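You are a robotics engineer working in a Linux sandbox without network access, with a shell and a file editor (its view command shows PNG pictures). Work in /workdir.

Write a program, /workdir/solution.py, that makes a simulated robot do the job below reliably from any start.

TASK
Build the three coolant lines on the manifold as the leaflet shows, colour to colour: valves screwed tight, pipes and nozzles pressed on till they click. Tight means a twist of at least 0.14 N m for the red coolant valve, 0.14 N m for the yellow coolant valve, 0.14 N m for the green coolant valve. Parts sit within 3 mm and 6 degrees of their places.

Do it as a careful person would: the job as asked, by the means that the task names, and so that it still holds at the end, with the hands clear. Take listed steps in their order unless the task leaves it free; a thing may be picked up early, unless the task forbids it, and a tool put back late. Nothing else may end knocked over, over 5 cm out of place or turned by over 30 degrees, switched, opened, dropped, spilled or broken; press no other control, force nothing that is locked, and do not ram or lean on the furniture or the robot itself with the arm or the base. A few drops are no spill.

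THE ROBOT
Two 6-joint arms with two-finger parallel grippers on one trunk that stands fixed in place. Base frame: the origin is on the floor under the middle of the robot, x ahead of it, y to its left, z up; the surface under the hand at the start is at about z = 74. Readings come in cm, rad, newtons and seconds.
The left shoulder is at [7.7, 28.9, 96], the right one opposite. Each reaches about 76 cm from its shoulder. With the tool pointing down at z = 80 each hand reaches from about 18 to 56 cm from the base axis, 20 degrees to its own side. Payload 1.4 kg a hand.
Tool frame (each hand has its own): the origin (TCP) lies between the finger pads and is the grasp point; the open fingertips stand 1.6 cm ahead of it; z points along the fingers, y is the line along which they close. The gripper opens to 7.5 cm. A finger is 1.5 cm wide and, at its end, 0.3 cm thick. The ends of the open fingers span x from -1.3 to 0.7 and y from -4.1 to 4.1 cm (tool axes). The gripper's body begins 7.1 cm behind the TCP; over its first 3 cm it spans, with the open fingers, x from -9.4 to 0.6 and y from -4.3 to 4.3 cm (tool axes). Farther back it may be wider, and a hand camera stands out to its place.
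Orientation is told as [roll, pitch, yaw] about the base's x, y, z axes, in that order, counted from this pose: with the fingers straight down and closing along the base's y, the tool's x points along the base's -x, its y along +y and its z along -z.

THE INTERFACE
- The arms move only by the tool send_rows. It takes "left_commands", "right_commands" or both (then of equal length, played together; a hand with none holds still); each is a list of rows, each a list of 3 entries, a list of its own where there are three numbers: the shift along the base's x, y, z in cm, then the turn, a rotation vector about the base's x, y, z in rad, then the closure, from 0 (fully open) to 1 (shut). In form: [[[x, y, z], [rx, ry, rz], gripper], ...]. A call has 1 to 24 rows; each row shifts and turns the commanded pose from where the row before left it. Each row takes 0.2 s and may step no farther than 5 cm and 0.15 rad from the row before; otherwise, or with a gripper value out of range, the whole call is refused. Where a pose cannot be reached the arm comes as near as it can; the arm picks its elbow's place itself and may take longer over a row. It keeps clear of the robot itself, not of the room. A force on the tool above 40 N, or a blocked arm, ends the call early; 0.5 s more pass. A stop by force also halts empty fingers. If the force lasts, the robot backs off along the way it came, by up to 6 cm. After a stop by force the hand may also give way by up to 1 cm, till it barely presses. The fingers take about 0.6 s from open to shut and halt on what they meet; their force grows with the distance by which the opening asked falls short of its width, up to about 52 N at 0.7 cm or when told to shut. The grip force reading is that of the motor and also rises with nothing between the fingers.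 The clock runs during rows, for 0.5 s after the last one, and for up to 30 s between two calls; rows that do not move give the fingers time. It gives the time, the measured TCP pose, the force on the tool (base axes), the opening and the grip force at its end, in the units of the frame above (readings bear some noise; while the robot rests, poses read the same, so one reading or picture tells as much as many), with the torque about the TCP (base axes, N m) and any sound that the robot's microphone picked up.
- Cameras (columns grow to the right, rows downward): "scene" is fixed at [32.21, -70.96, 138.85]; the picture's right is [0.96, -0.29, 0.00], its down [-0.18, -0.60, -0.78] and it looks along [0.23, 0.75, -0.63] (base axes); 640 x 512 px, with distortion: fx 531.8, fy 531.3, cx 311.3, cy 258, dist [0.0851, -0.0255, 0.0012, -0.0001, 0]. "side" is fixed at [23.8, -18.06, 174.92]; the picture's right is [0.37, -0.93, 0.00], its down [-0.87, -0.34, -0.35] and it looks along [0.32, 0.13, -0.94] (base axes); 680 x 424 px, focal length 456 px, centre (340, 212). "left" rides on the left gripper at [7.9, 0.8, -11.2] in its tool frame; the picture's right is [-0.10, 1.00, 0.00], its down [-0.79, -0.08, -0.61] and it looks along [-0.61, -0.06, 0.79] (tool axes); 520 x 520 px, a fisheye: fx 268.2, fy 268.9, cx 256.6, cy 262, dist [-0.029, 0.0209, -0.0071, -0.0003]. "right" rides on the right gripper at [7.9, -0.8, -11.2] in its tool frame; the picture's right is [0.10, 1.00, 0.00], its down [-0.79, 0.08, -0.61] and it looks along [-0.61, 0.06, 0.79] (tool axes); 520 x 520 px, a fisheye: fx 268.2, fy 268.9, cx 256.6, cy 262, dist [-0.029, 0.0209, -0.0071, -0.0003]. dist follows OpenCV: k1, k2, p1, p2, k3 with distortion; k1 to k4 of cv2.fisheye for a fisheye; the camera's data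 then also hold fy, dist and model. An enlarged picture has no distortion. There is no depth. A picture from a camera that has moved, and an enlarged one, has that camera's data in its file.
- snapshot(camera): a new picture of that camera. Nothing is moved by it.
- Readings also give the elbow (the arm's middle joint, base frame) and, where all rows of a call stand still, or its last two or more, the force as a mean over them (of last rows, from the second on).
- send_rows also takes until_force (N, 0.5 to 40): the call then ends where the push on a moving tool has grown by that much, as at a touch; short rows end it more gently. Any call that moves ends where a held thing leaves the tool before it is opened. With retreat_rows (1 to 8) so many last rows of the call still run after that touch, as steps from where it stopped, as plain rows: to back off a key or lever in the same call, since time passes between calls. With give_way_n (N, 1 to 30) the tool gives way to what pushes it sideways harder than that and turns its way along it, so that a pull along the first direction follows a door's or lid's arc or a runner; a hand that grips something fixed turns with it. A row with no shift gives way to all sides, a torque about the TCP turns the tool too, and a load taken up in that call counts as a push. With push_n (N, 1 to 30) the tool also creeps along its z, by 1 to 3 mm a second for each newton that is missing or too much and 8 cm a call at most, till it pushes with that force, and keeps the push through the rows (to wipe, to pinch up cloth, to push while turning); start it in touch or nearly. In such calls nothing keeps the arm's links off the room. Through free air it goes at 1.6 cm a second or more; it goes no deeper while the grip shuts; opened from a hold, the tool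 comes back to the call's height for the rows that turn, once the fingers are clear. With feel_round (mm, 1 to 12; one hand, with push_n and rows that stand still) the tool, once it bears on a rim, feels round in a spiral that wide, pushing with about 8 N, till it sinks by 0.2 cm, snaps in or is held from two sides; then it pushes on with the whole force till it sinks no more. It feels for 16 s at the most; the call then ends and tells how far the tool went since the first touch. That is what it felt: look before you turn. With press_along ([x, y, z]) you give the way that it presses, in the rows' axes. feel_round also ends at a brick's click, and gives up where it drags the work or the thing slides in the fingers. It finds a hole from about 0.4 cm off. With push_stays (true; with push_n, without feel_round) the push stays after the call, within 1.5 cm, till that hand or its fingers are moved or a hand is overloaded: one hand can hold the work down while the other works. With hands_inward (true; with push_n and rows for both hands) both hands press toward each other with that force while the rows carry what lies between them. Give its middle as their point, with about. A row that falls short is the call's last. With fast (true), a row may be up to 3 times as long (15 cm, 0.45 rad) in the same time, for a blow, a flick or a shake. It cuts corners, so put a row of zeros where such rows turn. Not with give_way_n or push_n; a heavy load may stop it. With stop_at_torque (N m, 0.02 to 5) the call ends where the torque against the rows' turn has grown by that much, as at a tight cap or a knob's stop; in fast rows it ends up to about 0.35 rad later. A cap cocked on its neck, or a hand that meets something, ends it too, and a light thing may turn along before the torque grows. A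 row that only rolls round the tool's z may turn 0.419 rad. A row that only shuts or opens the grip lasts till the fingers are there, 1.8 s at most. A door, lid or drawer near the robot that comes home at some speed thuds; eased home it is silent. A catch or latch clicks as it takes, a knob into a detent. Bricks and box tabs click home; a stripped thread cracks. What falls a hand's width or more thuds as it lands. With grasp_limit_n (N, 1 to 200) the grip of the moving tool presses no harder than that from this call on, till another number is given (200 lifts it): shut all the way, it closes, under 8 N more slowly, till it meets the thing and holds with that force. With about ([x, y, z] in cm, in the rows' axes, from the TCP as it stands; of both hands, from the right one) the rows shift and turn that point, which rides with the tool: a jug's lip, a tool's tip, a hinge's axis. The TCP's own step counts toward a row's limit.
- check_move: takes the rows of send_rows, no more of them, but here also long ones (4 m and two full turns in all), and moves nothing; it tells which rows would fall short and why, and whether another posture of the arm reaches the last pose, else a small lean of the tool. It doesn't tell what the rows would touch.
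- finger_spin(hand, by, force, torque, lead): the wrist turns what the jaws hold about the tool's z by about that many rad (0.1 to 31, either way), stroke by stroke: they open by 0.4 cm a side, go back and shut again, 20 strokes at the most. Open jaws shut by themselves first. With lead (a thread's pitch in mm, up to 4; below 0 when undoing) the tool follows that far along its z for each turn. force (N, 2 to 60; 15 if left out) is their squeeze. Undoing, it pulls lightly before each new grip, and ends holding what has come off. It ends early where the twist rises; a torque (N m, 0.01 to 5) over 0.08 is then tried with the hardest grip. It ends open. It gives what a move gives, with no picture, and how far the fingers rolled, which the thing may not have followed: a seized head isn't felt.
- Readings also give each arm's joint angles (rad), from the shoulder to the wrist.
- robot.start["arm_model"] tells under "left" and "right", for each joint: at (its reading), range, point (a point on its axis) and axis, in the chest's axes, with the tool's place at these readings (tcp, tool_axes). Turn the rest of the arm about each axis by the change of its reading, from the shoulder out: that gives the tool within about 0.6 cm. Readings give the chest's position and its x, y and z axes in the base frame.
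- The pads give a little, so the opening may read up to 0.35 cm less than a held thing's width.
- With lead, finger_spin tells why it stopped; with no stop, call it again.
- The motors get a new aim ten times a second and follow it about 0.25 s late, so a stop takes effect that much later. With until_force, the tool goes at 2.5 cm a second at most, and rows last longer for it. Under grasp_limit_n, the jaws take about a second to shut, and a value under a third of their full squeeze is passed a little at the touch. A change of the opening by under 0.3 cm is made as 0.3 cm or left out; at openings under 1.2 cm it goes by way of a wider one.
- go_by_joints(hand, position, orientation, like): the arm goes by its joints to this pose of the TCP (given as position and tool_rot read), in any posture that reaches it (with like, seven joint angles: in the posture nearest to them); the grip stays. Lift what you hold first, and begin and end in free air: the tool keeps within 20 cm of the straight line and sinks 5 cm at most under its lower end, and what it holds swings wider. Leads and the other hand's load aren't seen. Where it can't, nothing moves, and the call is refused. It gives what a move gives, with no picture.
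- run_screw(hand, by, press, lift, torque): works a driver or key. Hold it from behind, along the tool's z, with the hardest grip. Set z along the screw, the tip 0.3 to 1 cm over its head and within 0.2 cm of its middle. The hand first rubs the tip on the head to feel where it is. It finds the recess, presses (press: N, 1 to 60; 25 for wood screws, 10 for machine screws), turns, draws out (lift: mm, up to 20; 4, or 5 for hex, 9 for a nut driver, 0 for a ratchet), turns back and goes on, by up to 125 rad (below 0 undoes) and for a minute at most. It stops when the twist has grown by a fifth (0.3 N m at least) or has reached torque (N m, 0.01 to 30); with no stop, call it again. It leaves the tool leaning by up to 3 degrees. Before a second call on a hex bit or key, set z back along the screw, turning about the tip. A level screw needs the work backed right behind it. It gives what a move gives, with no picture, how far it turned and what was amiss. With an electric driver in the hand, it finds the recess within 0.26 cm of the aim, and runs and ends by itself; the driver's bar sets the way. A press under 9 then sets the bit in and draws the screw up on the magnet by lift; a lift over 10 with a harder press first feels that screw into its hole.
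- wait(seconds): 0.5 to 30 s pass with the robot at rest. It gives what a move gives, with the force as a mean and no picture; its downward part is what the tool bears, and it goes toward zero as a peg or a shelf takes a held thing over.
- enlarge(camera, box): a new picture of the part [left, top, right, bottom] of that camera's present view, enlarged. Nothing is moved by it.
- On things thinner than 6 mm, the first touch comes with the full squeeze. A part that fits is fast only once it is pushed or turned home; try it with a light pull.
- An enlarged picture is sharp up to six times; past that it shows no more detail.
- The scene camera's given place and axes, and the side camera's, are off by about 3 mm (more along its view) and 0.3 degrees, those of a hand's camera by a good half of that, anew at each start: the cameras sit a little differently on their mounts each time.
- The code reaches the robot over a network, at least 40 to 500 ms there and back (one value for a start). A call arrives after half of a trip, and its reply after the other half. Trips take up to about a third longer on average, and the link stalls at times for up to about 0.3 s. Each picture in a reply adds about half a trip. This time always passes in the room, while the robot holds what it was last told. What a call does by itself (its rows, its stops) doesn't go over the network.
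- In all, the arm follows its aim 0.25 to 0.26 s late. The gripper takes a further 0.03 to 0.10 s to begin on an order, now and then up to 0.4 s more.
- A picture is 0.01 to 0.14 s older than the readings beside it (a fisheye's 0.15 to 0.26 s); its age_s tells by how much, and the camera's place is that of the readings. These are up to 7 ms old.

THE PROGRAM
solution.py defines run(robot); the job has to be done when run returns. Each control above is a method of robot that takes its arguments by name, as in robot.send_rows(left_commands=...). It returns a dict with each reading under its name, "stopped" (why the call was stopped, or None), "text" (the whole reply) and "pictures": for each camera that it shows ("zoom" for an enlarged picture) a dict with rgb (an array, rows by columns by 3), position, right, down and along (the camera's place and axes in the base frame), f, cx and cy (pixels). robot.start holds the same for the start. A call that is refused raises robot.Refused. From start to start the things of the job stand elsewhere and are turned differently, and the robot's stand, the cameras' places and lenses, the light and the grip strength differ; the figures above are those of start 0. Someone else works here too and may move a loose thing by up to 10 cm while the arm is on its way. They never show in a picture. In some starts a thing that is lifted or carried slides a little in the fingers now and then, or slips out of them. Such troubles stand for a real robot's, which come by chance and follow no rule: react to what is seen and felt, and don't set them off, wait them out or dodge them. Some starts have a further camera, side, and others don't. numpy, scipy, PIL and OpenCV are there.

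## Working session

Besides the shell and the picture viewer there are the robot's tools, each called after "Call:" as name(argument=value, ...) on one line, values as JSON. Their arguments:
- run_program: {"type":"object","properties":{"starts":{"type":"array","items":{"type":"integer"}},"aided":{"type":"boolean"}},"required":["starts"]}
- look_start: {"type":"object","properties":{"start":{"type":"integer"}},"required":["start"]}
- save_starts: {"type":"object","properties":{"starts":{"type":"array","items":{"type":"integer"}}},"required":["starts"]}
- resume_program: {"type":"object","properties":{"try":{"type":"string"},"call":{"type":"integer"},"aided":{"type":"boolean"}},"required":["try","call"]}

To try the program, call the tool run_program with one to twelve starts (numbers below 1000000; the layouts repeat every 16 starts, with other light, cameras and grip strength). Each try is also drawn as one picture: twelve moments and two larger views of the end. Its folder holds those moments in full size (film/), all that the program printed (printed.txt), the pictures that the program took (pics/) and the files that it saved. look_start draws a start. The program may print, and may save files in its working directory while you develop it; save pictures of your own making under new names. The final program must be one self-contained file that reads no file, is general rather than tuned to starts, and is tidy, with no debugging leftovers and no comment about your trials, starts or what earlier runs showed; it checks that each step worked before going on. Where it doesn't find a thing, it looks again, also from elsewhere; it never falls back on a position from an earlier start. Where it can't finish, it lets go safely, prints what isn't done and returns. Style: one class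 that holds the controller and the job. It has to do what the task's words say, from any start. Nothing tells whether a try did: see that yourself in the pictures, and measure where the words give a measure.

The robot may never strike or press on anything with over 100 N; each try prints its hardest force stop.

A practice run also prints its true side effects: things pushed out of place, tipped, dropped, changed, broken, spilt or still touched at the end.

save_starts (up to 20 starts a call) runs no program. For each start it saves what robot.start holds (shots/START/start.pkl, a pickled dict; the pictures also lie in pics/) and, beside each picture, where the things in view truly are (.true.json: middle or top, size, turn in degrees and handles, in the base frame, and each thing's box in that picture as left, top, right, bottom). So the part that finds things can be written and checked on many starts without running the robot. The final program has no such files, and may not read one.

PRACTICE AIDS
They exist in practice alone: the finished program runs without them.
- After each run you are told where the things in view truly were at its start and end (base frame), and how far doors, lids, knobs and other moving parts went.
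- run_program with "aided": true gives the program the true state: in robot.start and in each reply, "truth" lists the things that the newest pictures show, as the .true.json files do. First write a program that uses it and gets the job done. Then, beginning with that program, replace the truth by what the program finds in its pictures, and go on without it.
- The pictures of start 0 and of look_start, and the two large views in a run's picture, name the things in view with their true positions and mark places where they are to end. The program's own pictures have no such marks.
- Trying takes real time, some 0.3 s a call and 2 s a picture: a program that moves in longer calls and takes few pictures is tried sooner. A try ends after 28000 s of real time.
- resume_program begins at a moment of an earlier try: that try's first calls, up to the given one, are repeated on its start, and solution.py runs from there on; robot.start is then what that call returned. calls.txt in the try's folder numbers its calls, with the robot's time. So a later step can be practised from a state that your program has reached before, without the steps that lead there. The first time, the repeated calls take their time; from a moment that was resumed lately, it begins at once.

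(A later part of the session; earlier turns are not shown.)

Call:
run_program(starts=[236,237,238,239,240,241,242,243,244,245,246,247])

```text
start 236: the program ran to its end; ended at 1836 s after 1421 calls; force stops 0; side effects: none; picture: runs/063_start236/film.png
truly, at the start (base frame, cm): red coolant valve middle [47.3, 15.4, 75.5], turned -23.0 degrees; short jointed pipe middle [38.2, -35.5, 75.2], turned 160.0 degrees; red needle nozzle middle [58.9, 36.0, 74.9], turned -19.0 degrees; yellow coolant valve middle [76.2, 13.9, 75.2], turned 80.0 degrees; long jointed pipe middle [52.5, -27.4, 81.1], turned -90.0 degrees; yellow wide nozzle middle [40.0, 29.0, 75.1], turned 119.0 degrees; green coolant valve middle [62.4, 2.2, 75.2], turned 132.0 degrees; medium jointed pipe middle [52.5, -34.0, 80.1], turned -90.0 degrees; green shower nozzle middle [59.1, -15.4, 75.4], turned 14.0 degrees
truly, at the end (base frame, cm): red coolant valve middle [49.8, 0.3, 79.9], turned -151.0 degrees; short jointed pipe middle [50.0, 0.0, 85.8], turned -142.0 degrees; red needle nozzle middle [50.0, 0.0, 91.4], turned -159.0 degrees; yellow coolant valve middle [50.1, -7.2, 79.9], turned 159.0 degrees; long jointed pipe middle [50.0, -7.5, 87.8], turned -117.0 degrees; yellow wide nozzle middle [50.0, -7.5, 94.6], turned 23.0 degrees; green coolant valve middle [50.3, -14.8, 79.9], turned 127.0 degrees; medium jointed pipe middle [50.0, -15.0, 86.8], turned -144.0 degrees; green shower nozzle middle [49.9, -15.0, 92.8], turned -153.0 degrees
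The yellow valve: it is no longer where it was seen.
The yellow nozzle: it slipped out of the fingers.

start 237: the program ran to its end; ended at 1898 s after 1402 calls; force stops 0; side effects: none; picture: runs/063_start237/film.png
truly, at the start (base frame, cm): red coolant valve middle [54.0, 32.6, 75.2], turned -147.0 degrees; short jointed pipe middle [42.9, -44.1, 75.2], turned -52.0 degrees; red needle nozzle middle [58.1, 3.2, 74.9], turned 61.0 degrees; yellow coolant valve middle [77.4, 21.8, 75.2], turned 176.0 degrees; long jointed pipe middle [52.5, -27.4, 81.1], turned -90.0 degrees; yellow wide nozzle middle [32.9, 7.5, 75.1], turned 2.0 degrees; green coolant valve middle [47.7, 22.8, 75.5], turned 169.0 degrees; medium jointed pipe middle [52.5, -34.0, 80.1], turned -90.0 degrees; green shower nozzle middle [61.7, -15.8, 75.4], turned 98.0 degrees
truly, at the end (base frame, cm): red coolant valve middle [50.2, 0.3, 79.9], turned 140.0 degrees; short jointed pipe middle [50.0, 0.0, 85.8], turned -142.0 degrees; red needle nozzle middle [50.0, 0.0, 91.3], turned 94.0 degrees; yellow coolant valve middle [49.8, -7.2, 79.9], turned -151.0 degrees; long jointed pipe middle [50.0, -7.5, 87.8], turned -135.0 degrees; yellow wide nozzle middle [50.0, -7.5, 94.6], turned -161.0 degrees; green coolant valve middle [49.9, -14.7, 79.9], turned -159.0 degrees; medium jointed pipe middle [50.0, -15.0, 86.8], turned -135.0 degrees; green shower nozzle middle [50.0, -15.0, 92.8], turned -175.0 degrees
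The green valve: it slipped out of the fingers.
The yellow valve: it can not be gripped as it lies.
The red nozzle: it slipped out of the fingers.

start 238: the program ran to its end; ended at 1711 s after 1334 calls; force stops 0; side effects: none; picture: runs/063_start238/film.png
truly, at the start (base frame, cm): red coolant valve middle [63.9, 44.7, 75.2], turned -128.0 degrees; short jointed pipe middle [32.6, -34.1, 75.2], turned 134.0 degrees; red needle nozzle middle [42.6, 23.5, 74.9], turned -122.0 degrees; yellow coolant valve middle [69.0, 32.5, 75.2], turned -21.0 degrees; long jointed pipe middle [52.5, -17.4, 81.1], turned -90.0 degrees; yellow wide nozzle middle [68.0, 24.9, 75.1], turned -38.0 degrees; green coolant valve middle [50.6, 40.5, 75.4], turned 90.0 degrees; medium jointed pipe middle [52.5, -24.0, 80.1], turned -90.0 degrees; green shower nozzle middle [57.4, 18.8, 75.4], turned -126.0 degrees
truly, at the end (base frame, cm): red coolant valve middle [50.2, 10.3, 79.9], turned 151.0 degrees; short jointed pipe middle [50.0, 10.0, 85.8], turned -147.0 degrees; red needle nozzle middle [50.0, 10.0, 91.3], turned -163.0 degrees; yellow coolant valve middle [50.1, 2.8, 79.9], turned 165.0 degrees; long jointed pipe middle [50.0, 2.5, 87.8], turned -124.0 degrees; yellow wide nozzle middle [50.0, 2.5, 94.5], turned 135.0 degrees; green coolant valve middle [49.9, -4.7, 79.9], turned -162.0 degrees; medium jointed pipe middle [50.0, -5.0, 86.8], turned -134.0 degrees; green shower nozzle middle [50.0, -5.0, 92.8], turned -135.0 degrees

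start 239: the program ran to its end; ended at 1848 s after 1374 calls; force stops 0; side effects: none; picture: runs/063_start239/film.png
truly, at the start (base frame, cm): red coolant valve middle [58.4, -8.5, 75.2], turned -152.0 degrees; short jointed pipe middle [59.2, -28.1, 75.2], turned -94.0 degrees; red needle nozzle middle [57.2, 13.2, 74.9], turned -103.0 degrees; yellow coolant valve middle [46.8, 16.9, 75.2], turned -19.0 degrees; long jointed pipe middle [52.5, -27.4, 81.1], turned -90.0 degrees; yellow wide nozzle middle [45.6, 30.9, 75.1], turned 92.0 degrees; green coolant valve middle [58.3, 24.4, 75.2], turned 165.0 degrees; medium jointed pipe middle [52.5, -34.0, 80.1], turned -90.0 degrees; green shower nozzle middle [56.8, -19.0, 75.3], turned 32.0 degrees
truly, at the end (base frame, cm): red coolant valve middle [50.2, 0.3, 79.9], turned 139.0 degrees; short jointed pipe middle [50.0, 0.0, 85.8], turned -158.0 degrees; red needle nozzle middle [50.0, 0.0, 91.3], turned 73.0 degrees; yellow coolant valve middle [49.8, -7.2, 79.9], turned -152.0 degrees; long jointed pipe middle [50.0, -7.5, 87.8], turned -142.0 degrees; yellow wide nozzle middle [50.0, -7.5, 94.6], turned 136.0 degrees; green coolant valve middle [50.3, -14.8, 79.9], turned 128.0 degrees; medium jointed pipe middle [50.0, -15.0, 86.8], turned -127.0 degrees; green shower nozzle middle [50.0, -15.0, 92.8], turned 105.0 degrees
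The yellow valve: it can not be gripped as it lies.

start 240: the program ran to its end; ended at 1683 s after 1432 calls; force stops 0; side effects: none; picture: runs/063_start240/film.png
truly, at the start (base frame, cm): red coolant valve middle [71.9, 25.8, 75.2], turned 127.0 degrees; short jointed pipe middle [39.1, -28.8, 75.2], turned -160.0 degrees; red needle nozzle middle [57.2, 4.9, 74.9], turned 101.0 degrees; yellow coolant valve middle [55.7, 37.3, 75.2], turned 11.0 degrees; long jointed pipe middle [52.5, -27.4, 81.1], turned -90.0 degrees; yellow wide nozzle middle [37.1, 2.6, 75.1], turned 126.0 degrees; green coolant valve middle [49.8, 6.7, 75.2], turned -82.0 degrees; medium jointed pipe middle [52.5, -34.0, 80.1], turned -90.0 degrees; green shower nozzle middle [35.9, 9.2, 75.4], turned -53.0 degrees
truly, at the end (base frame, cm): red coolant valve middle [50.3, 0.2, 79.9], turned 129.0 degrees; short jointed pipe middle [50.0, 0.0, 85.8], turned 142.0 degrees; red needle nozzle middle [50.0, 0.0, 91.4], turned 129.0 degrees; yellow coolant valve middle [49.9, -7.2, 79.9], turned -162.0 degrees; long jointed pipe middle [50.0, -7.5, 87.8], turned 103.0 degrees; yellow wide nozzle middle [50.0, -7.5, 94.5], turned -145.0 degrees; green coolant valve middle [50.3, -14.8, 79.9], turned 124.0 degrees; medium jointed pipe middle [50.0, -15.0, 86.8], turned -146.0 degrees; green shower nozzle middle [50.1, -15.0, 92.9], turned 111.0 degrees
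The yellow pipe: it slipped out of the fingers.
The green nozzle: it is no longer where it was seen.
The green nozzle: it slipped out of the fingers.

start 241: the program ran to its end; ended at 1517 s after 1290 calls; force stops 0; side effects: none; picture: runs/063_start241/film.png
truly, at the start (base frame, cm): red coolant valve middle [68.0, 19.4, 75.2], turned -136.0 degrees; short jointed pipe middle [31.3, -21.7, 75.2], turned 72.0 degrees; red needle nozzle middle [48.1, 26.3, 74.9], turned 126.0 degrees; yellow coolant valve middle [60.4, -13.8, 75.2], turned 179.0 degrees; long jointed pipe middle [52.5, -27.4, 81.1], turned -90.0 degrees; yellow wide nozzle middle [55.9, 30.4, 75.1], turned 10.0 degrees; green coolant valve middle [36.7, 9.3, 75.2], turned -12.0 degrees; medium jointed pipe middle [52.5, -34.0, 80.1], turned -90.0 degrees; green shower nozzle middle [58.4, -0.1, 75.4], turned -80.0 degrees
truly, at the end (base frame, cm): red coolant valve middle [50.3, 0.2, 79.9], turned 129.0 degrees; short jointed pipe middle [50.0, 0.0, 85.8], turned -141.0 degrees; red needle nozzle middle [50.0, 0.0, 91.3], turned 107.0 degrees; yellow coolant valve middle [49.9, -7.2, 79.9], turned -161.0 degrees; long jointed pipe middle [50.0, -7.5, 87.8], turned -111.0 degrees; yellow wide nozzle middle [50.0, -7.5, 94.5], turned 132.0 degrees; green coolant valve middle [50.2, -14.7, 79.9], turned 139.0 degrees; medium jointed pipe middle [50.0, -15.0, 86.8], turned -125.0 degrees; green shower nozzle middle [50.0, -15.0, 92.9], turned -163.0 degrees

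start 242: the program ran to its end; ended at 1975 s after 1253 calls; force stops 0; side effects: none; picture: runs/063_start242/film.png
truly, at the start (base frame, cm): red coolant valve middle [46.0, 13.0, 75.2], turned 141.0 degrees; short jointed pipe middle [58.6, -22.0, 75.2], turned -162.0 degrees; red needle nozzle middle [57.5, -15.4, 74.9], turned -58.0 degrees; yellow coolant valve middle [52.7, 6.3, 75.6], turned 133.0 degrees; long jointed pipe middle [52.5, -27.4, 81.1], turned -90.0 degrees; yellow wide nozzle middle [39.7, 20.0, 75.1], turned -32.0 degrees; green coolant valve middle [40.3, -2.2, 75.2], turned 10.0 degrees; medium jointed pipe middle [52.5, -34.0, 80.1], turned -90.0 degrees; green shower nozzle middle [61.2, 22.4, 75.4], turned 179.0 degrees
truly, at the end (base frame, cm): red coolant valve middle [50.2, 0.3, 79.9], turned 148.0 degrees; short jointed pipe middle [50.0, 0.0, 85.8], turned -139.0 degrees; red needle nozzle middle [50.0, 0.0, 91.3], turned -106.0 degrees; yellow coolant valve middle [50.1, -7.2, 79.9], turned 161.0 degrees; long jointed pipe middle [50.0, -7.5, 87.8], turned -124.0 degrees; yellow wide nozzle middle [50.0, -7.5, 94.5], turned 148.0 degrees; green coolant valve middle [49.9, -14.7, 79.9], turned -162.0 degrees; medium jointed pipe middle [50.0, -15.0, 86.8], turned -147.0 degrees; green shower nozzle middle [50.0, -15.0, 92.7], turned -178.0 degrees

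start 243: the program ran to its end; ended at 1637 s after 1024 calls; force stops 0; side effects: none; picture: runs/063_start243/film.png
truly, at the start (base frame, cm): red coolant valve middle [44.3, -27.6, 75.2], turned -139.0 degrees; short jointed pipe middle [2.7, -53.1, 75.2], turned -112.0 degrees; red needle nozzle middle [48.1, 2.9, 74.9], turned 111.0 degrees; yellow coolant valve middle [58.3, -23.6, 75.2], turned -40.0 degrees; long jointed pipe middle [21.3, -53.0, 81.1], turned -135.0 degrees; yellow wide nozzle middle [42.4, -8.3, 75.1], turned 145.0 degrees; green coolant valve middle [73.6, -37.7, 75.2], turned -85.0 degrees; medium jointed pipe middle [16.6, -57.6, 80.1], turned -135.0 degrees; green shower nozzle middle [35.3, -49.9, 75.4], turned -88.0 degrees; leaflet middle [52.1, -55.4, 87.3], turned -134.0 degrees
truly, at the end (base frame, cm): red coolant valve middle [39.2, -31.6, 79.9], turned 125.0 degrees; short jointed pipe middle [38.9, -31.8, 85.8], turned 122.0 degrees; red needle nozzle middle [38.9, -31.8, 91.3], turned -98.0 degrees; yellow coolant valve middle [33.9, -36.9, 79.9], turned 125.0 degrees; long jointed pipe middle [17.4, -35.1, 75.2], turned 173.0 degrees; yellow wide nozzle middle [20.8, -70.6, 75.1], turned 120.0 degrees; green coolant valve middle [73.3, -40.2, 75.1], turned 171.0 degrees; medium jointed pipe middle [16.6, -57.6, 80.1], turned -135.0 degrees; green shower nozzle middle [31.5, -8.2, 75.4], turned 16.0 degrees
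The green nozzle: it slipped out of the fingers.
The green valve: the fingers missed it.
The green valve: no hand can get at it.
The green valve: no hand can get at it.
The green valve: no hand can get at it.
The green valve: no hand can get at it.
The green valve: no hand can get at it.
The green valve: no hand can get at it.
The green valve: no hand can get at it.
The green valve: no hand can get at it.
The green valve: no hand can get at it.
The green valve: no hand can get at it.
The green valve: no hand can get at it.
The yellow pipe: it slipped out of the fingers.
The yellow pipe: no hand can get at it.
The yellow pipe: no hand can get at it.
The yellow pipe: no hand can get at it.
The yellow pipe: no hand can get at it.
The yellow pipe: no hand can get at it.
The yellow pipe: no hand can get at it.
The yellow pipe: no hand can get at it.
The yellow pipe: no hand can get at it.
The red nozzle: it slipped out of the fingers.
Not done: the green valve is not mounted.
Not done: the green pipe is not mounted.
Not done: the yellow pipe is not mounted.
Not done: the green nozzle is not mounted.
Not done: the yellow nozzle is not mounted.

start 244: the program ran to its end; ended at 1572 s after 1298 calls; force stops 0; side effects: none; picture: runs/063_start244/film.png
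truly, at the start (base frame, cm): red coolant valve middle [71.9, 13.1, 75.2], turned 18.0 degrees; short jointed pipe middle [45.0, -58.7, 75.2], turned 107.0 degrees; red needle nozzle middle [64.0, -6.8, 74.9], turned 94.0 degrees; yellow coolant valve middle [43.7, -25.2, 75.2], turned 163.0 degrees; long jointed pipe middle [52.5, -32.4, 81.1], turned -90.0 degrees; yellow wide nozzle middle [55.6, -11.0, 75.1], turned 177.0 degrees; green coolant valve middle [54.9, 32.1, 75.2], turned 31.0 degrees; medium jointed pipe middle [52.5, -39.0, 80.1], turned -90.0 degrees; green shower nozzle middle [43.8, -11.7, 75.4], turned 62.0 degrees
truly, at the end (base frame, cm): red coolant valve middle [50.3, -4.7, 79.9], turned 137.0 degrees; short jointed pipe middle [50.0, -5.0, 85.8], turned -136.0 degrees; red needle nozzle middle [50.0, -5.0, 91.3], turned -110.0 degrees; yellow coolant valve middle [49.9, -12.1, 79.9], turned -160.0 degrees; long jointed pipe middle [50.0, -12.5, 87.8], turned -136.0 degrees; yellow wide nozzle middle [50.0, -12.5, 94.5], turned -112.0 degrees; green coolant valve middle [50.3, -19.8, 79.9], turned 132.0 degrees; medium jointed pipe middle [50.0, -20.0, 86.8], turned -135.0 degrees; green shower nozzle middle [50.0, -20.0, 92.7], turned -178.0 degrees

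start 245: the program ran to its end; ended at 1626 s after 1256 calls; force stops 0; side effects: none; picture: runs/063_start245/film.png
truly, at the start (base frame, cm): red coolant valve middle [52.7, 12.7, 77.5], turned 162.0 degrees; short jointed pipe middle [61.7, -31.5, 75.2], turned -148.0 degrees; red needle nozzle middle [63.7, -8.0, 74.9], turned 69.0 degrees; yellow coolant valve middle [39.8, 11.2, 75.2], turned 149.0 degrees; long jointed pipe middle [52.5, -27.4, 81.1], turned -90.0 degrees; yellow wide nozzle middle [56.3, -8.8, 75.1], turned -19.0 degrees; green coolant valve middle [46.6, 21.8, 75.2], turned 54.0 degrees; medium jointed pipe middle [52.5, -34.0, 80.1], turned -90.0 degrees; green shower nozzle middle [61.3, 19.5, 75.4], turned -162.0 degrees
truly, at the end (base frame, cm): red coolant valve middle [50.1, 0.3, 79.9], turned 163.0 degrees; short jointed pipe middle [50.0, 0.0, 85.8], turned -167.0 degrees; red needle nozzle middle [50.0, 0.0, 91.3], turned -92.0 degrees; yellow coolant valve middle [50.1, -7.2, 79.9], turned 158.0 degrees; long jointed pipe middle [50.0, -7.5, 87.8], turned -117.0 degrees; yellow wide nozzle middle [50.0, -7.5, 94.5], turned 176.0 degrees; green coolant valve middle [50.3, -14.8, 79.9], turned 128.0 degrees; medium jointed pipe middle [50.0, -15.0, 86.8], turned -134.0 degrees; green shower nozzle middle [50.0, -15.0, 92.8], turned 170.0 degrees

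start 246: the program ran to its end; ended at 1541 s after 1264 calls; force stops 0; side effects: none; picture: runs/063_start246/film.png
truly, at the start (base frame, cm): red coolant valve middle [64.4, 19.3, 75.2], turned -129.0 degrees; short jointed pipe middle [58.9, -30.3, 75.2], turned -55.0 degrees; red needle nozzle middle [57.2, -24.6, 74.9], turned -6.0 degrees; yellow coolant valve middle [43.7, -10.7, 75.5], turned 169.0 degrees; long jointed pipe middle [52.5, -37.4, 81.1], turned -90.0 degrees; yellow wide nozzle middle [57.5, -19.1, 75.1], turned -132.0 degrees; green coolant valve middle [36.2, 15.5, 75.2], turned 121.0 degrees; medium jointed pipe middle [52.5, -44.0, 80.1], turned -90.0 degrees; green shower nozzle middle [46.6, -0.3, 75.4], turned -131.0 degrees
truly, at the end (base frame, cm): red coolant valve middle [50.3, -9.7, 79.9], turned 137.0 degrees; short jointed pipe middle [50.0, -10.0, 85.8], turned -149.0 degrees; red needle nozzle middle [50.1, -10.0, 91.4], turned -111.0 degrees; yellow coolant valve middle [49.6, -17.5, 79.9], turned -100.0 degrees; long jointed pipe middle [50.0, -17.5, 87.8], turned -144.0 degrees; yellow wide nozzle middle [50.0, -17.5, 94.5], turned 155.0 degrees; green coolant valve middle [50.3, -24.8, 79.9], turned 129.0 degrees; medium jointed pipe middle [50.0, -25.0, 86.8], turned -20.0 degrees; green shower nozzle middle [50.0, -25.0, 92.7], turned 161.0 degrees
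The red nozzle: it can not be gripped as it lies.
The red valve: it is no longer where it was seen.
The green pipe: it slipped out of the fingers.

start 247: the program ran to its end; ended at 2636 s after 1734 calls; force stops 0; side effects: none; picture: runs/063_start247/film.png
truly, at the start (base frame, cm): red coolant valve middle [55.0, 7.3, 75.5], turned 74.0 degrees; short jointed pipe middle [47.2, -31.0, 75.6], turned 106.0 degrees; red needle nozzle middle [34.9, 18.5, 74.9], turned -122.0 degrees; yellow coolant valve middle [79.3, 23.6, 75.2], turned -13.0 degrees; long jointed pipe middle [52.5, -27.4, 81.1], turned -90.0 degrees; yellow wide nozzle middle [67.9, 26.3, 75.1], turned -76.0 degrees; green coolant valve middle [68.6, 17.7, 75.2], turned -120.0 degrees; medium jointed pipe middle [52.5, -34.0, 80.1], turned -90.0 degrees; green shower nozzle middle [58.4, 24.9, 75.4], turned -128.0 degrees
truly, at the end (base frame, cm): red coolant valve middle [49.8, 0.3, 79.9], turned -150.0 degrees; short jointed pipe middle [50.0, 0.0, 85.8], turned -132.0 degrees; red needle nozzle middle [50.0, 0.0, 91.3], turned 25.0 degrees; yellow coolant valve middle [50.0, -7.1, 79.9], turned 180.0 degrees; long jointed pipe middle [50.0, -7.5, 87.8], turned -132.0 degrees; yellow wide nozzle middle [50.0, -7.5, 94.5], turned -173.0 degrees; green coolant valve middle [50.3, -14.8, 79.9], turned 129.0 degrees; medium jointed pipe middle [50.0, -15.0, 86.8], turned 70.0 degrees; green shower nozzle middle [50.0, -15.0, 92.8], turned -165.0 degrees
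The red valve: it slipped out of the fingers.
The yellow valve: it can not be gripped as it lies.
The yellow valve: it slipped out of the fingers.
The yellow valve: it is no longer where it was seen.
The green pipe: it slipped out of the fingers.
The red nozzle: it slipped out of the fingers.
```

```bash
cd /workdir; ls runs/063_start243 runs/063_start243/film | head -40; ls runs/063_start243/pics | wc -l; wc -l runs/063_start243/calls.txt; head -5 runs/063_start243/calls.txt
```

```text
runs/063_start243:
calls.txt
film
film.png
pics
printed.txt
solution.py

runs/063_start243/film:
00_0s.png
01_99s.png
02_218s.png
03_504s.png
04_668s.png
05_951s.png
06_1164s.png
07_1186s.png
08_1265s.png
09_1404s.png
10_1443s.png
11_1637s.png
806
1024 runs/063_start243/calls.txt
1 0.2 s snapshot
2 0.7 s snapshot
3 4.3 s wait
4 5.3 s go_by_joints
5 9.7 s send_rows
```

View /workdir/runs/063_start243/film.png

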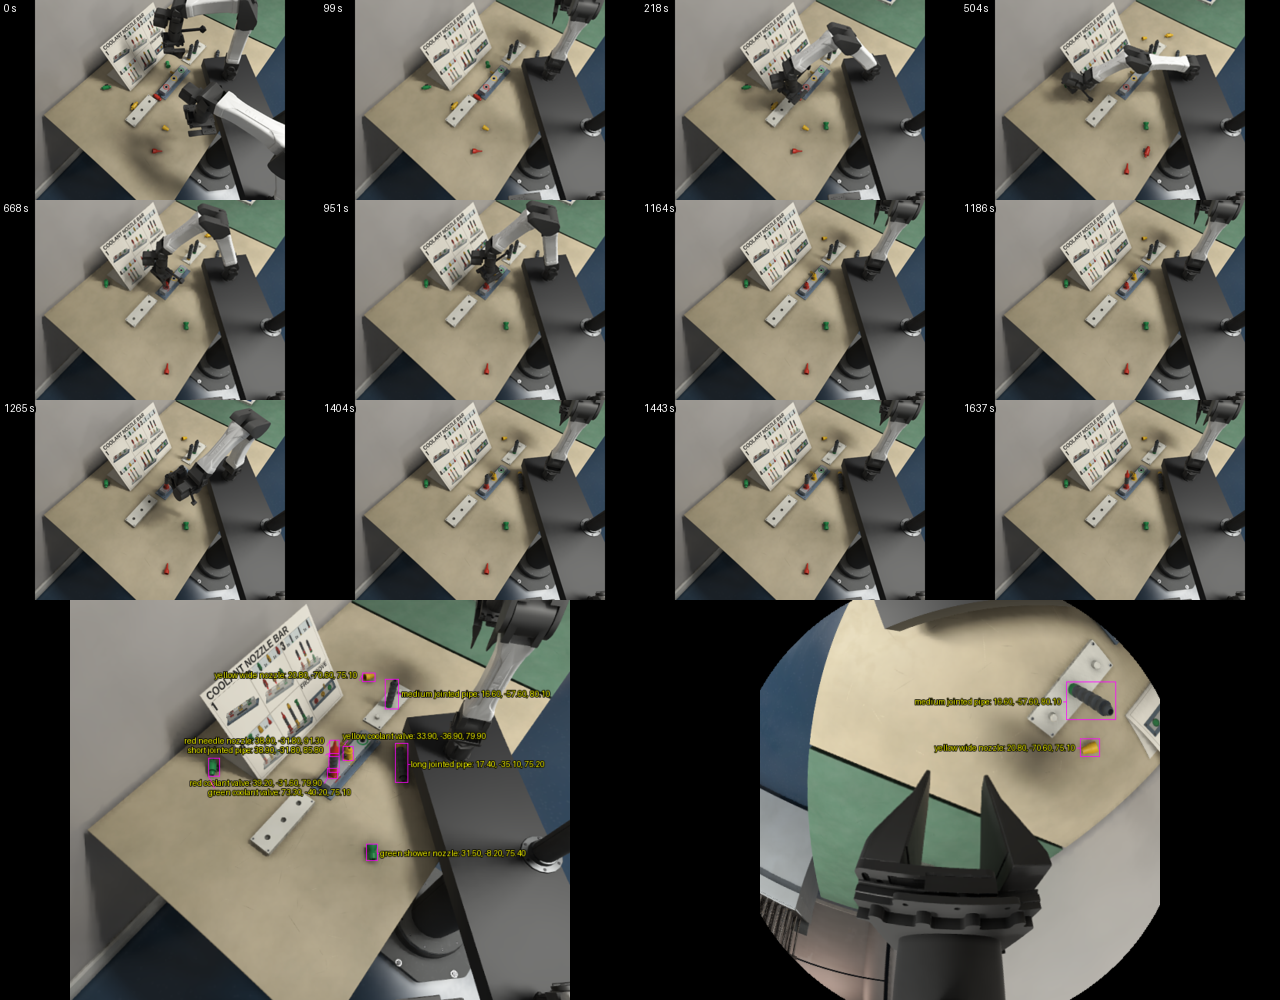

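```bash
cd /workdir/dev; cat src/d_arm.py src/e_grips.py
```

```text
# ---------------------------------------------------------------- the arms
# Joint angles are counted alike for both arms: azimuth, shoulder, elbow, wrist pitch, wrist yaw
# and roll. With no roll, the hand's camera is on the side that faces the shoulder.

LINKS = (2.0, 26.4, 25.26, 7.4)
STRAIGHT_ELBOW = 0.24
TOOL = np.array([4.4, 0, 16.64])
LOWEST = np.array([-2.5, -1.53, 0.42, -1.53, -1.45, -2.05])
HIGHEST = np.array([2.5, 2.05, 3.05, 1.53, 1.45, 2.05])
DEAD_BAND = np.array([0.26, 0.9, 0.55, 0.52, 0.48, 0.4]) * DEG
STIFFNESS = np.array([80, 80, 80, 10, 10, 10]) * 100.0
ROW_GRAIN = np.repeat([0.01, 0.01 * DEG], 3)
PLAY = np.array([0.16, 0.05, 0.05, 0.06, 0.1, 0.08]) * DEG
REACHES = np.array([20, 20, 15, 8, 8, 5])
LINK_DOUBT = 1.4
FULL_OPENING = 7.5
FULL_GRIP, LIGHT_GRIP = 200, 12
ROBOT_BOXES = [((-40, -44.5, 72), (17, 44.5, 90)), ((-40, -14, 72), (12, 14, 160))]
LOCAL_ERROR = spread_of(0.06, 0.15 * DEG)


def chain(root, joints):
    """Points on the six joints' axes, those axes, and the tool's pose."""
    azimuth, shoulder, elbow, pitch, yaw, roll = np.moveaxis(joints, -1, 0)
    base = root[:3, :3] @ spin(Z, azimuth)
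    upper, fore, wrist = (base @ spin(Y, angle) for angle in (
        shoulder, shoulder + elbow - STRAIGHT_ELBOW, shoulder + elbow + pitch))
    tool = wrist @ spin(X, yaw) @ spin(Z, roll)
    ways = np.stack([base[..., 0], base[..., 0], upper[..., 2], fore[..., 2], wrist[..., 2], wrist[..., 2]], -2)
    points = root[:3, 3] + np.cumsum(ways * np.r_[0, LINKS, 0][:, None], -2)
    axes = np.stack([base[..., 2], base[..., 1], base[..., 1], base[..., 1], wrist[..., 0], tool[..., 2]], -2)
    return Record(points=points, axes=axes, tool=pose(tool, points[..., 5, :] + tool @ TOOL))


def solve_joints(root, tool):
    """The joint angles for a pose. Beyond reach, the elbow's angle runs on past straight."""
    local = inverse(root) @ tool
    wrist = carry(local, -TOOL)
    azimuth = np.arctan2(wrist[..., 1], wrist[..., 0])
    rest = spin(Z, -azimuth) @ local[..., :3, :3]
    pitch = wrapped(np.arctan2(rest[..., 0, 2], rest[..., 2, 2]) - 2.4) + 2.4
    out = length(wrist[..., :2]) - LINKS[0] - LINKS[3] * np.sin(pitch)
    up = wrist[..., 2] - LINKS[3] * np.cos(pitch)
    cosine = (out ** 2 + up ** 2 - LINKS[1] ** 2 - LINKS[2] ** 2) / (2 * LINKS[1] * LINKS[2])
    bend = np.arccos(np.clip(cosine, -1, 1)) - np.maximum(cosine - 1, 0)
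    shoulder = np.arctan2(out, up) - np.arctan2(LINKS[2] * np.sin(bend), LINKS[1] + LINKS[2] * np.cos(bend))
    elbow = bend + STRAIGHT_ELBOW
    return np.stack([azimuth, shoulder, elbow, pitch - shoulder - elbow, -np.arcsin(np.clip(rest[..., 1, 2], -1, 1)),
                     np.arctan2(rest[..., 1, 0], rest[..., 1, 1])], -1)


def leeway(joints):
    """How far the joints are from their nearest limit; below zero they are beyond it."""
    return np.minimum(joints - LOWEST, HIGHEST - joints).min(-1)


def jacobian(links):
    shifts = np.cross(links.axes, links.tool[..., None, :3, 3] - links.points)
    return np.swapaxes(np.concatenate([shifts, links.axes], -1), -1, -2)


def lead_for(links, force, point):
    """How far the soft joints' commands have to be ahead of them to exert this force at the point."""
    return np.sum(np.cross(point[..., None, :] - links.points, force) * links.axes, -1) / STIFFNESS


def error_modes(links):
    """The twists of the hand from each cause of error, at its usual size: offsets of the joints,
    their sag under the hand's weight, and misplaced mounts at the base and at the tool."""
    joints, rotation = jacobian(links), links.tool[..., :3, :3]
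    weight = carry(links.tool, [-4.4, 0, -12])[..., None, :] - links.points
    load = np.sum(np.cross(weight, -Z) * links.axes, -1)[..., None, :] / 30
    lever = np.swapaxes(np.cross(np.eye(3), links.tool[..., None, :3, 3] - links.points[..., :1, :]), -1, -2)
    none, same = np.zeros_like(rotation), np.zeros_like(rotation) + np.eye(3)
    base = np.block([[0.5 * same, 0.4 * DEG * lever], [none, 0.4 * DEG * same]])
    tool = np.block([[0.2 * rotation, none], [none, 0.3 * DEG * rotation]])
    sag = (joints * load)[..., 1:5] * np.array([0.7, 0.7, 2.5, 2.5]) * DEG
    return np.concatenate([joints * np.array([0.7, 1, 1, 2, 2, 2]) * DEG, sag, base, tool], -1)


def nearness(joints, others):
    return np.exp(-np.sum((joints[..., None, :] - others) ** 2, -1) / 0.4)


def new_errors():
    return Record(joints=np.zeros((0, 6)), modes=np.zeros((0, 22)), twists=np.zeros(0), noises=[],
                  inverse=np.zeros((0, 0)), weights=np.zeros(0))


def learn_error(errors, joints, links, twist, noise):
    """Adds a sighting to the Gaussian process that tells how the hand lies off its readings."""
    errors.joints, errors.modes = np.vstack([errors.joints, joints]), np.vstack([errors.modes, error_modes(links)])
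    errors.twists, errors.noises = np.r_[errors.twists, twist], errors.noises + [noise]
    local = np.kron(nearness(errors.joints, errors.joints), LOCAL_ERROR)
    errors.inverse = np.linalg.inv(errors.modes @ errors.modes.T + local + block_diag(*errors.noises))
    errors.weights = errors.inverse @ errors.twists


def hand_error(errors, joints, links):
    return (error_modes(links) @ (errors.modes.T @ errors.weights)
            + nearness(joints, errors.joints) @ errors.weights.reshape(-1, 6) @ LOCAL_ERROR)


def hand_spread(errors, joints, links):
    modes = error_modes(links)
    shared = modes @ errors.modes.T + np.kron(nearness(joints, errors.joints), LOCAL_ERROR)
    return modes @ modes.T + LOCAL_ERROR - shared @ errors.inverse @ shared.T


def hand_at(arm, joints):
    """Where the hand truly is at these joint angles."""
    links = chain(arm.root, joints)
    return moved(links.tool, hand_error(arm.errors, joints, links))


def joints_for(arm, hand):
    """The joint angles that truly bring the hand to this pose."""
    joints = solve_joints(arm.root, hand)
    for _ in range(3):
        joints = solve_joints(arm.root, moved(hand, -hand_error(arm.errors, joints, chain(arm.root, joints))))
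    return joints


def finger_balls():
    """Balls (x, y, z, radius) that fill the finger on the tool's +y side when it is shut."""
    balls = []
    for z in (1.45, 1.0, 0.5, 0, -0.7, -1.5, -2.4, -3.4, -4.4, -5.4, -6.3):
        radius = np.interp(z, (-6.2, -1.5, 1.45), (1.15, 0.45, 0.15))
        back = np.interp(z, (-6, -5.3, -4, -2, 0, 1.6), (-9.4, -8, -5.2, -3.2, -1.3, -0.2))
        count = 1 + int(np.ceil((0.7 - back - 2 * radius) / max(0.6, 1.8 * radius)))
        balls += [(x, radius, z, radius) for x in np.linspace(back + radius, 0.7 - radius, count)]
    return np.array(balls)


FINGER = finger_balls()
FINGERTIP = np.array([0.25, 0, 1.45])
PALM = np.array([(x, y, -8.3, 1.5) for x in (-8.2, -5.7, -3.1, -0.6) for y in (-3.2, -1.1, 1.1, 3.2)]
                + [(-4.4, 0, z, 3.5) for z in (-11.5, -14, -16.6, -19)]
                + [(x, 0, -12.5, 1.1) for x in (0, 1.7, 3.4, 5.1, 6.8)]
                + [(8.7, y, -12.2, 2.1) for y in (-0.6, 0.6)])
PALM_FACE = np.array(list(product(np.linspace(-9.4, 0.7, 5), np.linspace(-4.5, 4.5, 9), (-6.9, -9, -12))))
HAND_HULL = np.array([(-1, 0, -2, 5), (-4.4, 0, -8, 7), (-4.4, 0, -15, 5), (6, 0, -12.3, 5)])


def hand_balls(opening):
    finger = FINGER + np.multiply.outer(opening, [0, 0.5, 0, 0])[..., None, :]
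    return np.concatenate([finger, finger * [1, -1, 1, 1], np.broadcast_to(PALM, finger.shape[:-2] + PALM.shape)], -2)


def part_balls(part):
    balls = np.c_[np.outer(part.shape.heights, Z), part.shape.radii]
    lever = [(0, 1.7, z, 0.35) for z in (2.3, 3.0, 3.7)]
    return np.vstack([balls, lever]) if part.kind == 'valve' else balls


def carry_balls(frame, balls):
    points = carry(frame, balls[..., :3])
    return np.concatenate([points, np.broadcast_to(balls[..., 3:], points.shape[:-1] + (1,))], -1)


def part_balls_at(part):
    return carry_balls(part.frame, part_balls(part))


def link_balls(links):
    shoulder, elbow, wrist, swivel = (links.points[..., i, None, :] for i in (1, 2, 3, 4))
    points = np.concatenate([shoulder + (elbow - shoulder) * np.linspace(0.4, 1, 4)[:, None],
                             elbow + (wrist - elbow) * np.linspace(0.2, 1, 5)[:, None],
                             swivel - links.axes[..., 4, None, :] * np.array([[2], [5]])], -2)
    radii = np.r_[[4.5] * 3, 5.5, [4.5] * 4, 5, 4.2, 4.2]
    return np.concatenate([points, np.broadcast_to(radii[:, None], points.shape[:-1] + (1,))], -1)


def part_distance(part, points):
    local = carry(inverse(part.frame), points)
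    cells = np.stack([length(local[..., :2]), local[..., 2] + 4], -1) / MAP_STEP
    distance = sample(part.shape.map, cells)
    if part.kind == 'valve':
        distance = np.minimum(distance, box_distance(local, *LEVER))
        distance = np.minimum(distance, np.maximum(length(local[..., :2]) - 1.36, np.abs(local[..., 2] - 1.45) - 0.35))
    return distance


def leaflet_distance(frame, points):
    x, y, z = np.moveaxis(carry(inverse(frame), points), -1, 0)
    face = unit(LEAFLET[3] - LEAFLET[0])
    return np.max([z * face[0] - x * face[2], np.abs(y) - LEAFLET[1, 1], z - LEAFLET[2, 2],
                   x - LEAFLET_DEPTH], axis=0) - 0.5


def gap_to(balls, distance, low, high):
    """For each set of balls, its least gap to a thing that lies within the box, up to 3 cm."""
    near = np.ones(balls.shape[:-1], bool)
    for axis, (least, most) in enumerate(zip(low, high)):
        near &= np.abs(balls[..., axis] - (least + most) / 2) < balls[..., 3] + 3 + (most - least) / 2
    gaps = np.full(near.shape, 3.0)
    if near.any():
        gaps[near] = np.minimum(distance(balls[near][:, :3]) - balls[near][:, 3], 3)
    return gaps.min(-1)


def gap_to_part(balls, part):
    ends = carry(part.frame, [Z * 0, Z * part.shape.length])
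    return gap_to(balls, partial(part_distance, part), ends.min(0) - 1.5, ends.max(0) + 1.5)


def gap_to_box(balls, low, high):
    return gap_to(balls, partial(box_distance, low=low, high=high), low, high)


def hidden_by(balls, eye, points):
    """Whether the balls lie in the way from the eye to each point."""
    ways, centres = unit(points - eye), balls[:, :3] - eye
    return (length(centres) ** 2 - (ways @ centres.T) ** 2 < balls[:, 3] ** 2).any(1)


def mask_balls(view, balls):
    """Marks as hidden what lies behind the balls."""
    ways = balls[:, :3] - view.frame[:3, 3]
    across = unit(np.cross(ways, view.frame[:3, 1]))
    rims = np.stack([across, np.cross(unit(ways), across), unit(ways)], 1)
    ahead = (unit(ways) @ view.frame[:3, 2] > 0.4) & (length(ways) > 1.5 * balls[:, 3])
    for ball, rim in zip(balls[ahead], rims[ahead]):
        fill(view.hidden, project(view, ball[:3] + circle(ball[3] + 0.25, 0, 12) @ rim))


# ---------------------------------------------------------------- grips
# A grip is the tool's pose in the part's frame. Across the part it has a station (the height on
# the part), a slant (from the foot's direction to the fingers') and a depth (of the part's axis
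# ahead of the TCP).

MOUNTING_GRIPS = {
    'valve': ((3.1, 3.5), (60, 52, 68, 75, 45)),
    'pipe': ((4.85, 2.85, 6.85), (70, 62, 78, 55, 86)),
    'nozzle': ((0.9,), (80, 72, 88, 64, 96)),
}
SLIDES = np.array([pose(spin(Y, angle * DEG), [x, 0, z]) for angle, x, z in
                   product(range(-45, 46, 15), np.arange(-1.5, 1.6, 0.5), np.arange(-1, 1.6, 0.5))])


def grip_across(station, slant, depth, roll):
    rotation = spin(Z, roll) @ spin(Y, np.pi - slant)
    return pose(rotation, np.multiply.outer(station, Z) - rotation[..., 2] * np.asarray(depth)[..., None])


def leaning(arm, part, aside, lean, roll):
    """Attitudes of a hand that leans toward the part from the arm's shoulder, or from beside it."""
    bearing = np.arctan2(*(middle(part) - arm.root[:3, 3])[1::-1])
    return spin(Z, bearing + aside) @ spin(Y, np.pi - lean) @ spin(Z, roll)


def rolls_for(part, tilts):
    """Directions round the part to come from, with a cost: from above if it lies, any if it stands."""
    down = -part.frame[2, :3]
    if abs(down[2]) > 0.8:
        rolls = np.arange(0, 360, 15) * DEG
        costs = np.zeros(len(rolls))
    else:
        tilts = np.array(tilts) * DEG
        rolls, costs = np.arctan2(down[1], down[0]) + tilts, 3 * np.abs(tilts)
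    if part.kind == 'valve':
        costs = costs + 3 * np.minimum(np.abs(np.sin(rolls)), 0.2 + 0.5 * np.abs(np.cos(rolls)))
    return list(zip(rolls, costs))


def width_in(part, grips, margin):
    """The part's reach to either side of the jaws' middle, where fingers that are larger by the
    margin pass it."""
    x, y, z, radius = np.moveaxis(carry_balls(inverse(grips), part_balls(part)), -1, 0)
    reach = margin + 0.5 * radius
    passed = (x < 0.75 + reach) & (x > np.minimum(z, 1.6) * 0.9 - 1.8 - reach) & (z < 1.6 + reach)
    return np.array([np.max((y + radius) * passed, -1), np.max((radius - y) * passed, -1)])


def centred_grips(part, grips, costs):
    """These grips, each centred on the part's width. They cost more where that width is in doubt."""
    least, (ahead, behind), most = (width_in(part, grips, margin) for margin in (-0.25, 0, 0.25))
    doubts = (most - least).sum(0)
    return Record(poses=shifted(grips, grips[:, :3, 1] * (ahead - behind)[:, None] / 2), widths=ahead + behind,
                  doubts=doubts, costs=costs + doubts)


def grips_from(part, choices):
    """Grips for rows of (station, slant, depth, roll, cost)."""
    station, slant, depth, roll, costs = np.transpose(choices)
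    return centred_grips(part, grip_across(station, slant, depth, roll), costs)


def mounting_grips(part, mount_costs):
    """Grips that the part can be mounted with, given the cost of that by station and slant. The
    fingers should not catch a nozzle's flare, which would tip it in the push."""
    grips = grips_from(part, [(station, slant * DEG, depth, roll, cost + extra + 0.8 * depth)
                              for (station, slant), cost in mount_costs.items()
                              for roll, extra in rolls_for(part, (0, -12, 12, -24, 24))
                              for depth in (0.2, 0.45, 0.7, 0.95)])
    grips.costs += (part.kind == 'nozzle') * (grips.widths > 2.5)
    return grips


def moving_grips(part):
    """Any grips that the part can be moved with: across it or, if it is short, end to end."""
    top, half = part.shape.length, part.shape.length / 2
    stations = {'valve': (0.55, 1.5, 3.0, 3.6, top - 0.65), 'nozzle': (0.4, 0.8, half + 0.5, top - 0.5),
                'pipe': (0.7, 2.85, 4.85, top - 1.85, top - 0.65)}[part.kind]
    grips = grips_from(part, [(station, slant * DEG, depth, roll, extra + depth + abs(slant - 90) / 60
                               + 0.2 * abs(station - half))
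                              for station in stations for slant in range(30, 151, 10) for depth in (0.3, 0.7, 1.05)
                              for roll, extra in rolls_for(part, (0, -12, 12, -24, 24, -36, 36))])
    both = [grips, Record(**{**vars(grips), 'poses': grips.poses @ pose(spin(Z, np.pi))})]
    if top < 6:
        rotations = np.array([spin(Z, roll) @ spin(Y, np.pi / 2) @ spin(Z, side * np.pi / 2)
                              for roll, _ in rolls_for(part, range(-60, 61, 10)) for side in (-1, 1)])
        both += [Record(poses=pose(rotations, half * Z - depth * rotations[..., 2]),
                        widths=np.full(len(rotations), top), doubts=np.zeros(len(rotations)),
                        costs=np.full(len(rotations), 2.5 + depth))
                 for depth in (0.3, 0.7, 1.05)]
    return Record(**{key: np.concatenate([vars(each)[key] for each in both]) for key in vars(grips)})


def dragging_grips(part, arm, random):
    """Pinches at any angle to the part, with the jaws level or aslant: good enough to drag it by."""
    aside, lean, roll, station, depth, rise = random.uniform(
        [-0.9, 0, -0.85, 0.6, 0.4, -0.1], [0.9, 1.15, 0.85, part.shape.length - 0.6, 1.15, 0.4], (80000, 6)).T
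    rotations = leaning(arm, part, aside, lean, roll / np.maximum(lean, 0.25))
    points = carry(part.frame, np.outer(station, Z)) + np.outer(rise, Z)
    hands = pose(rotations, points - depth[:, None] * rotations[..., 2])
    skews = np.abs(rotations[..., 1] @ part.frame[:3, 2])
    costs = depth + 3 * rise + 2 * np.abs(roll) + 2 * skews + 0.4 * np.abs(station - part.shape.length / 2)
    kept = np.flatnonzero(leeway(solve_joints(arm.root, hands)) > 0)[:8000]
    return centred_grips(part, inverse(part.frame) @ hands[kept], costs[kept])
```

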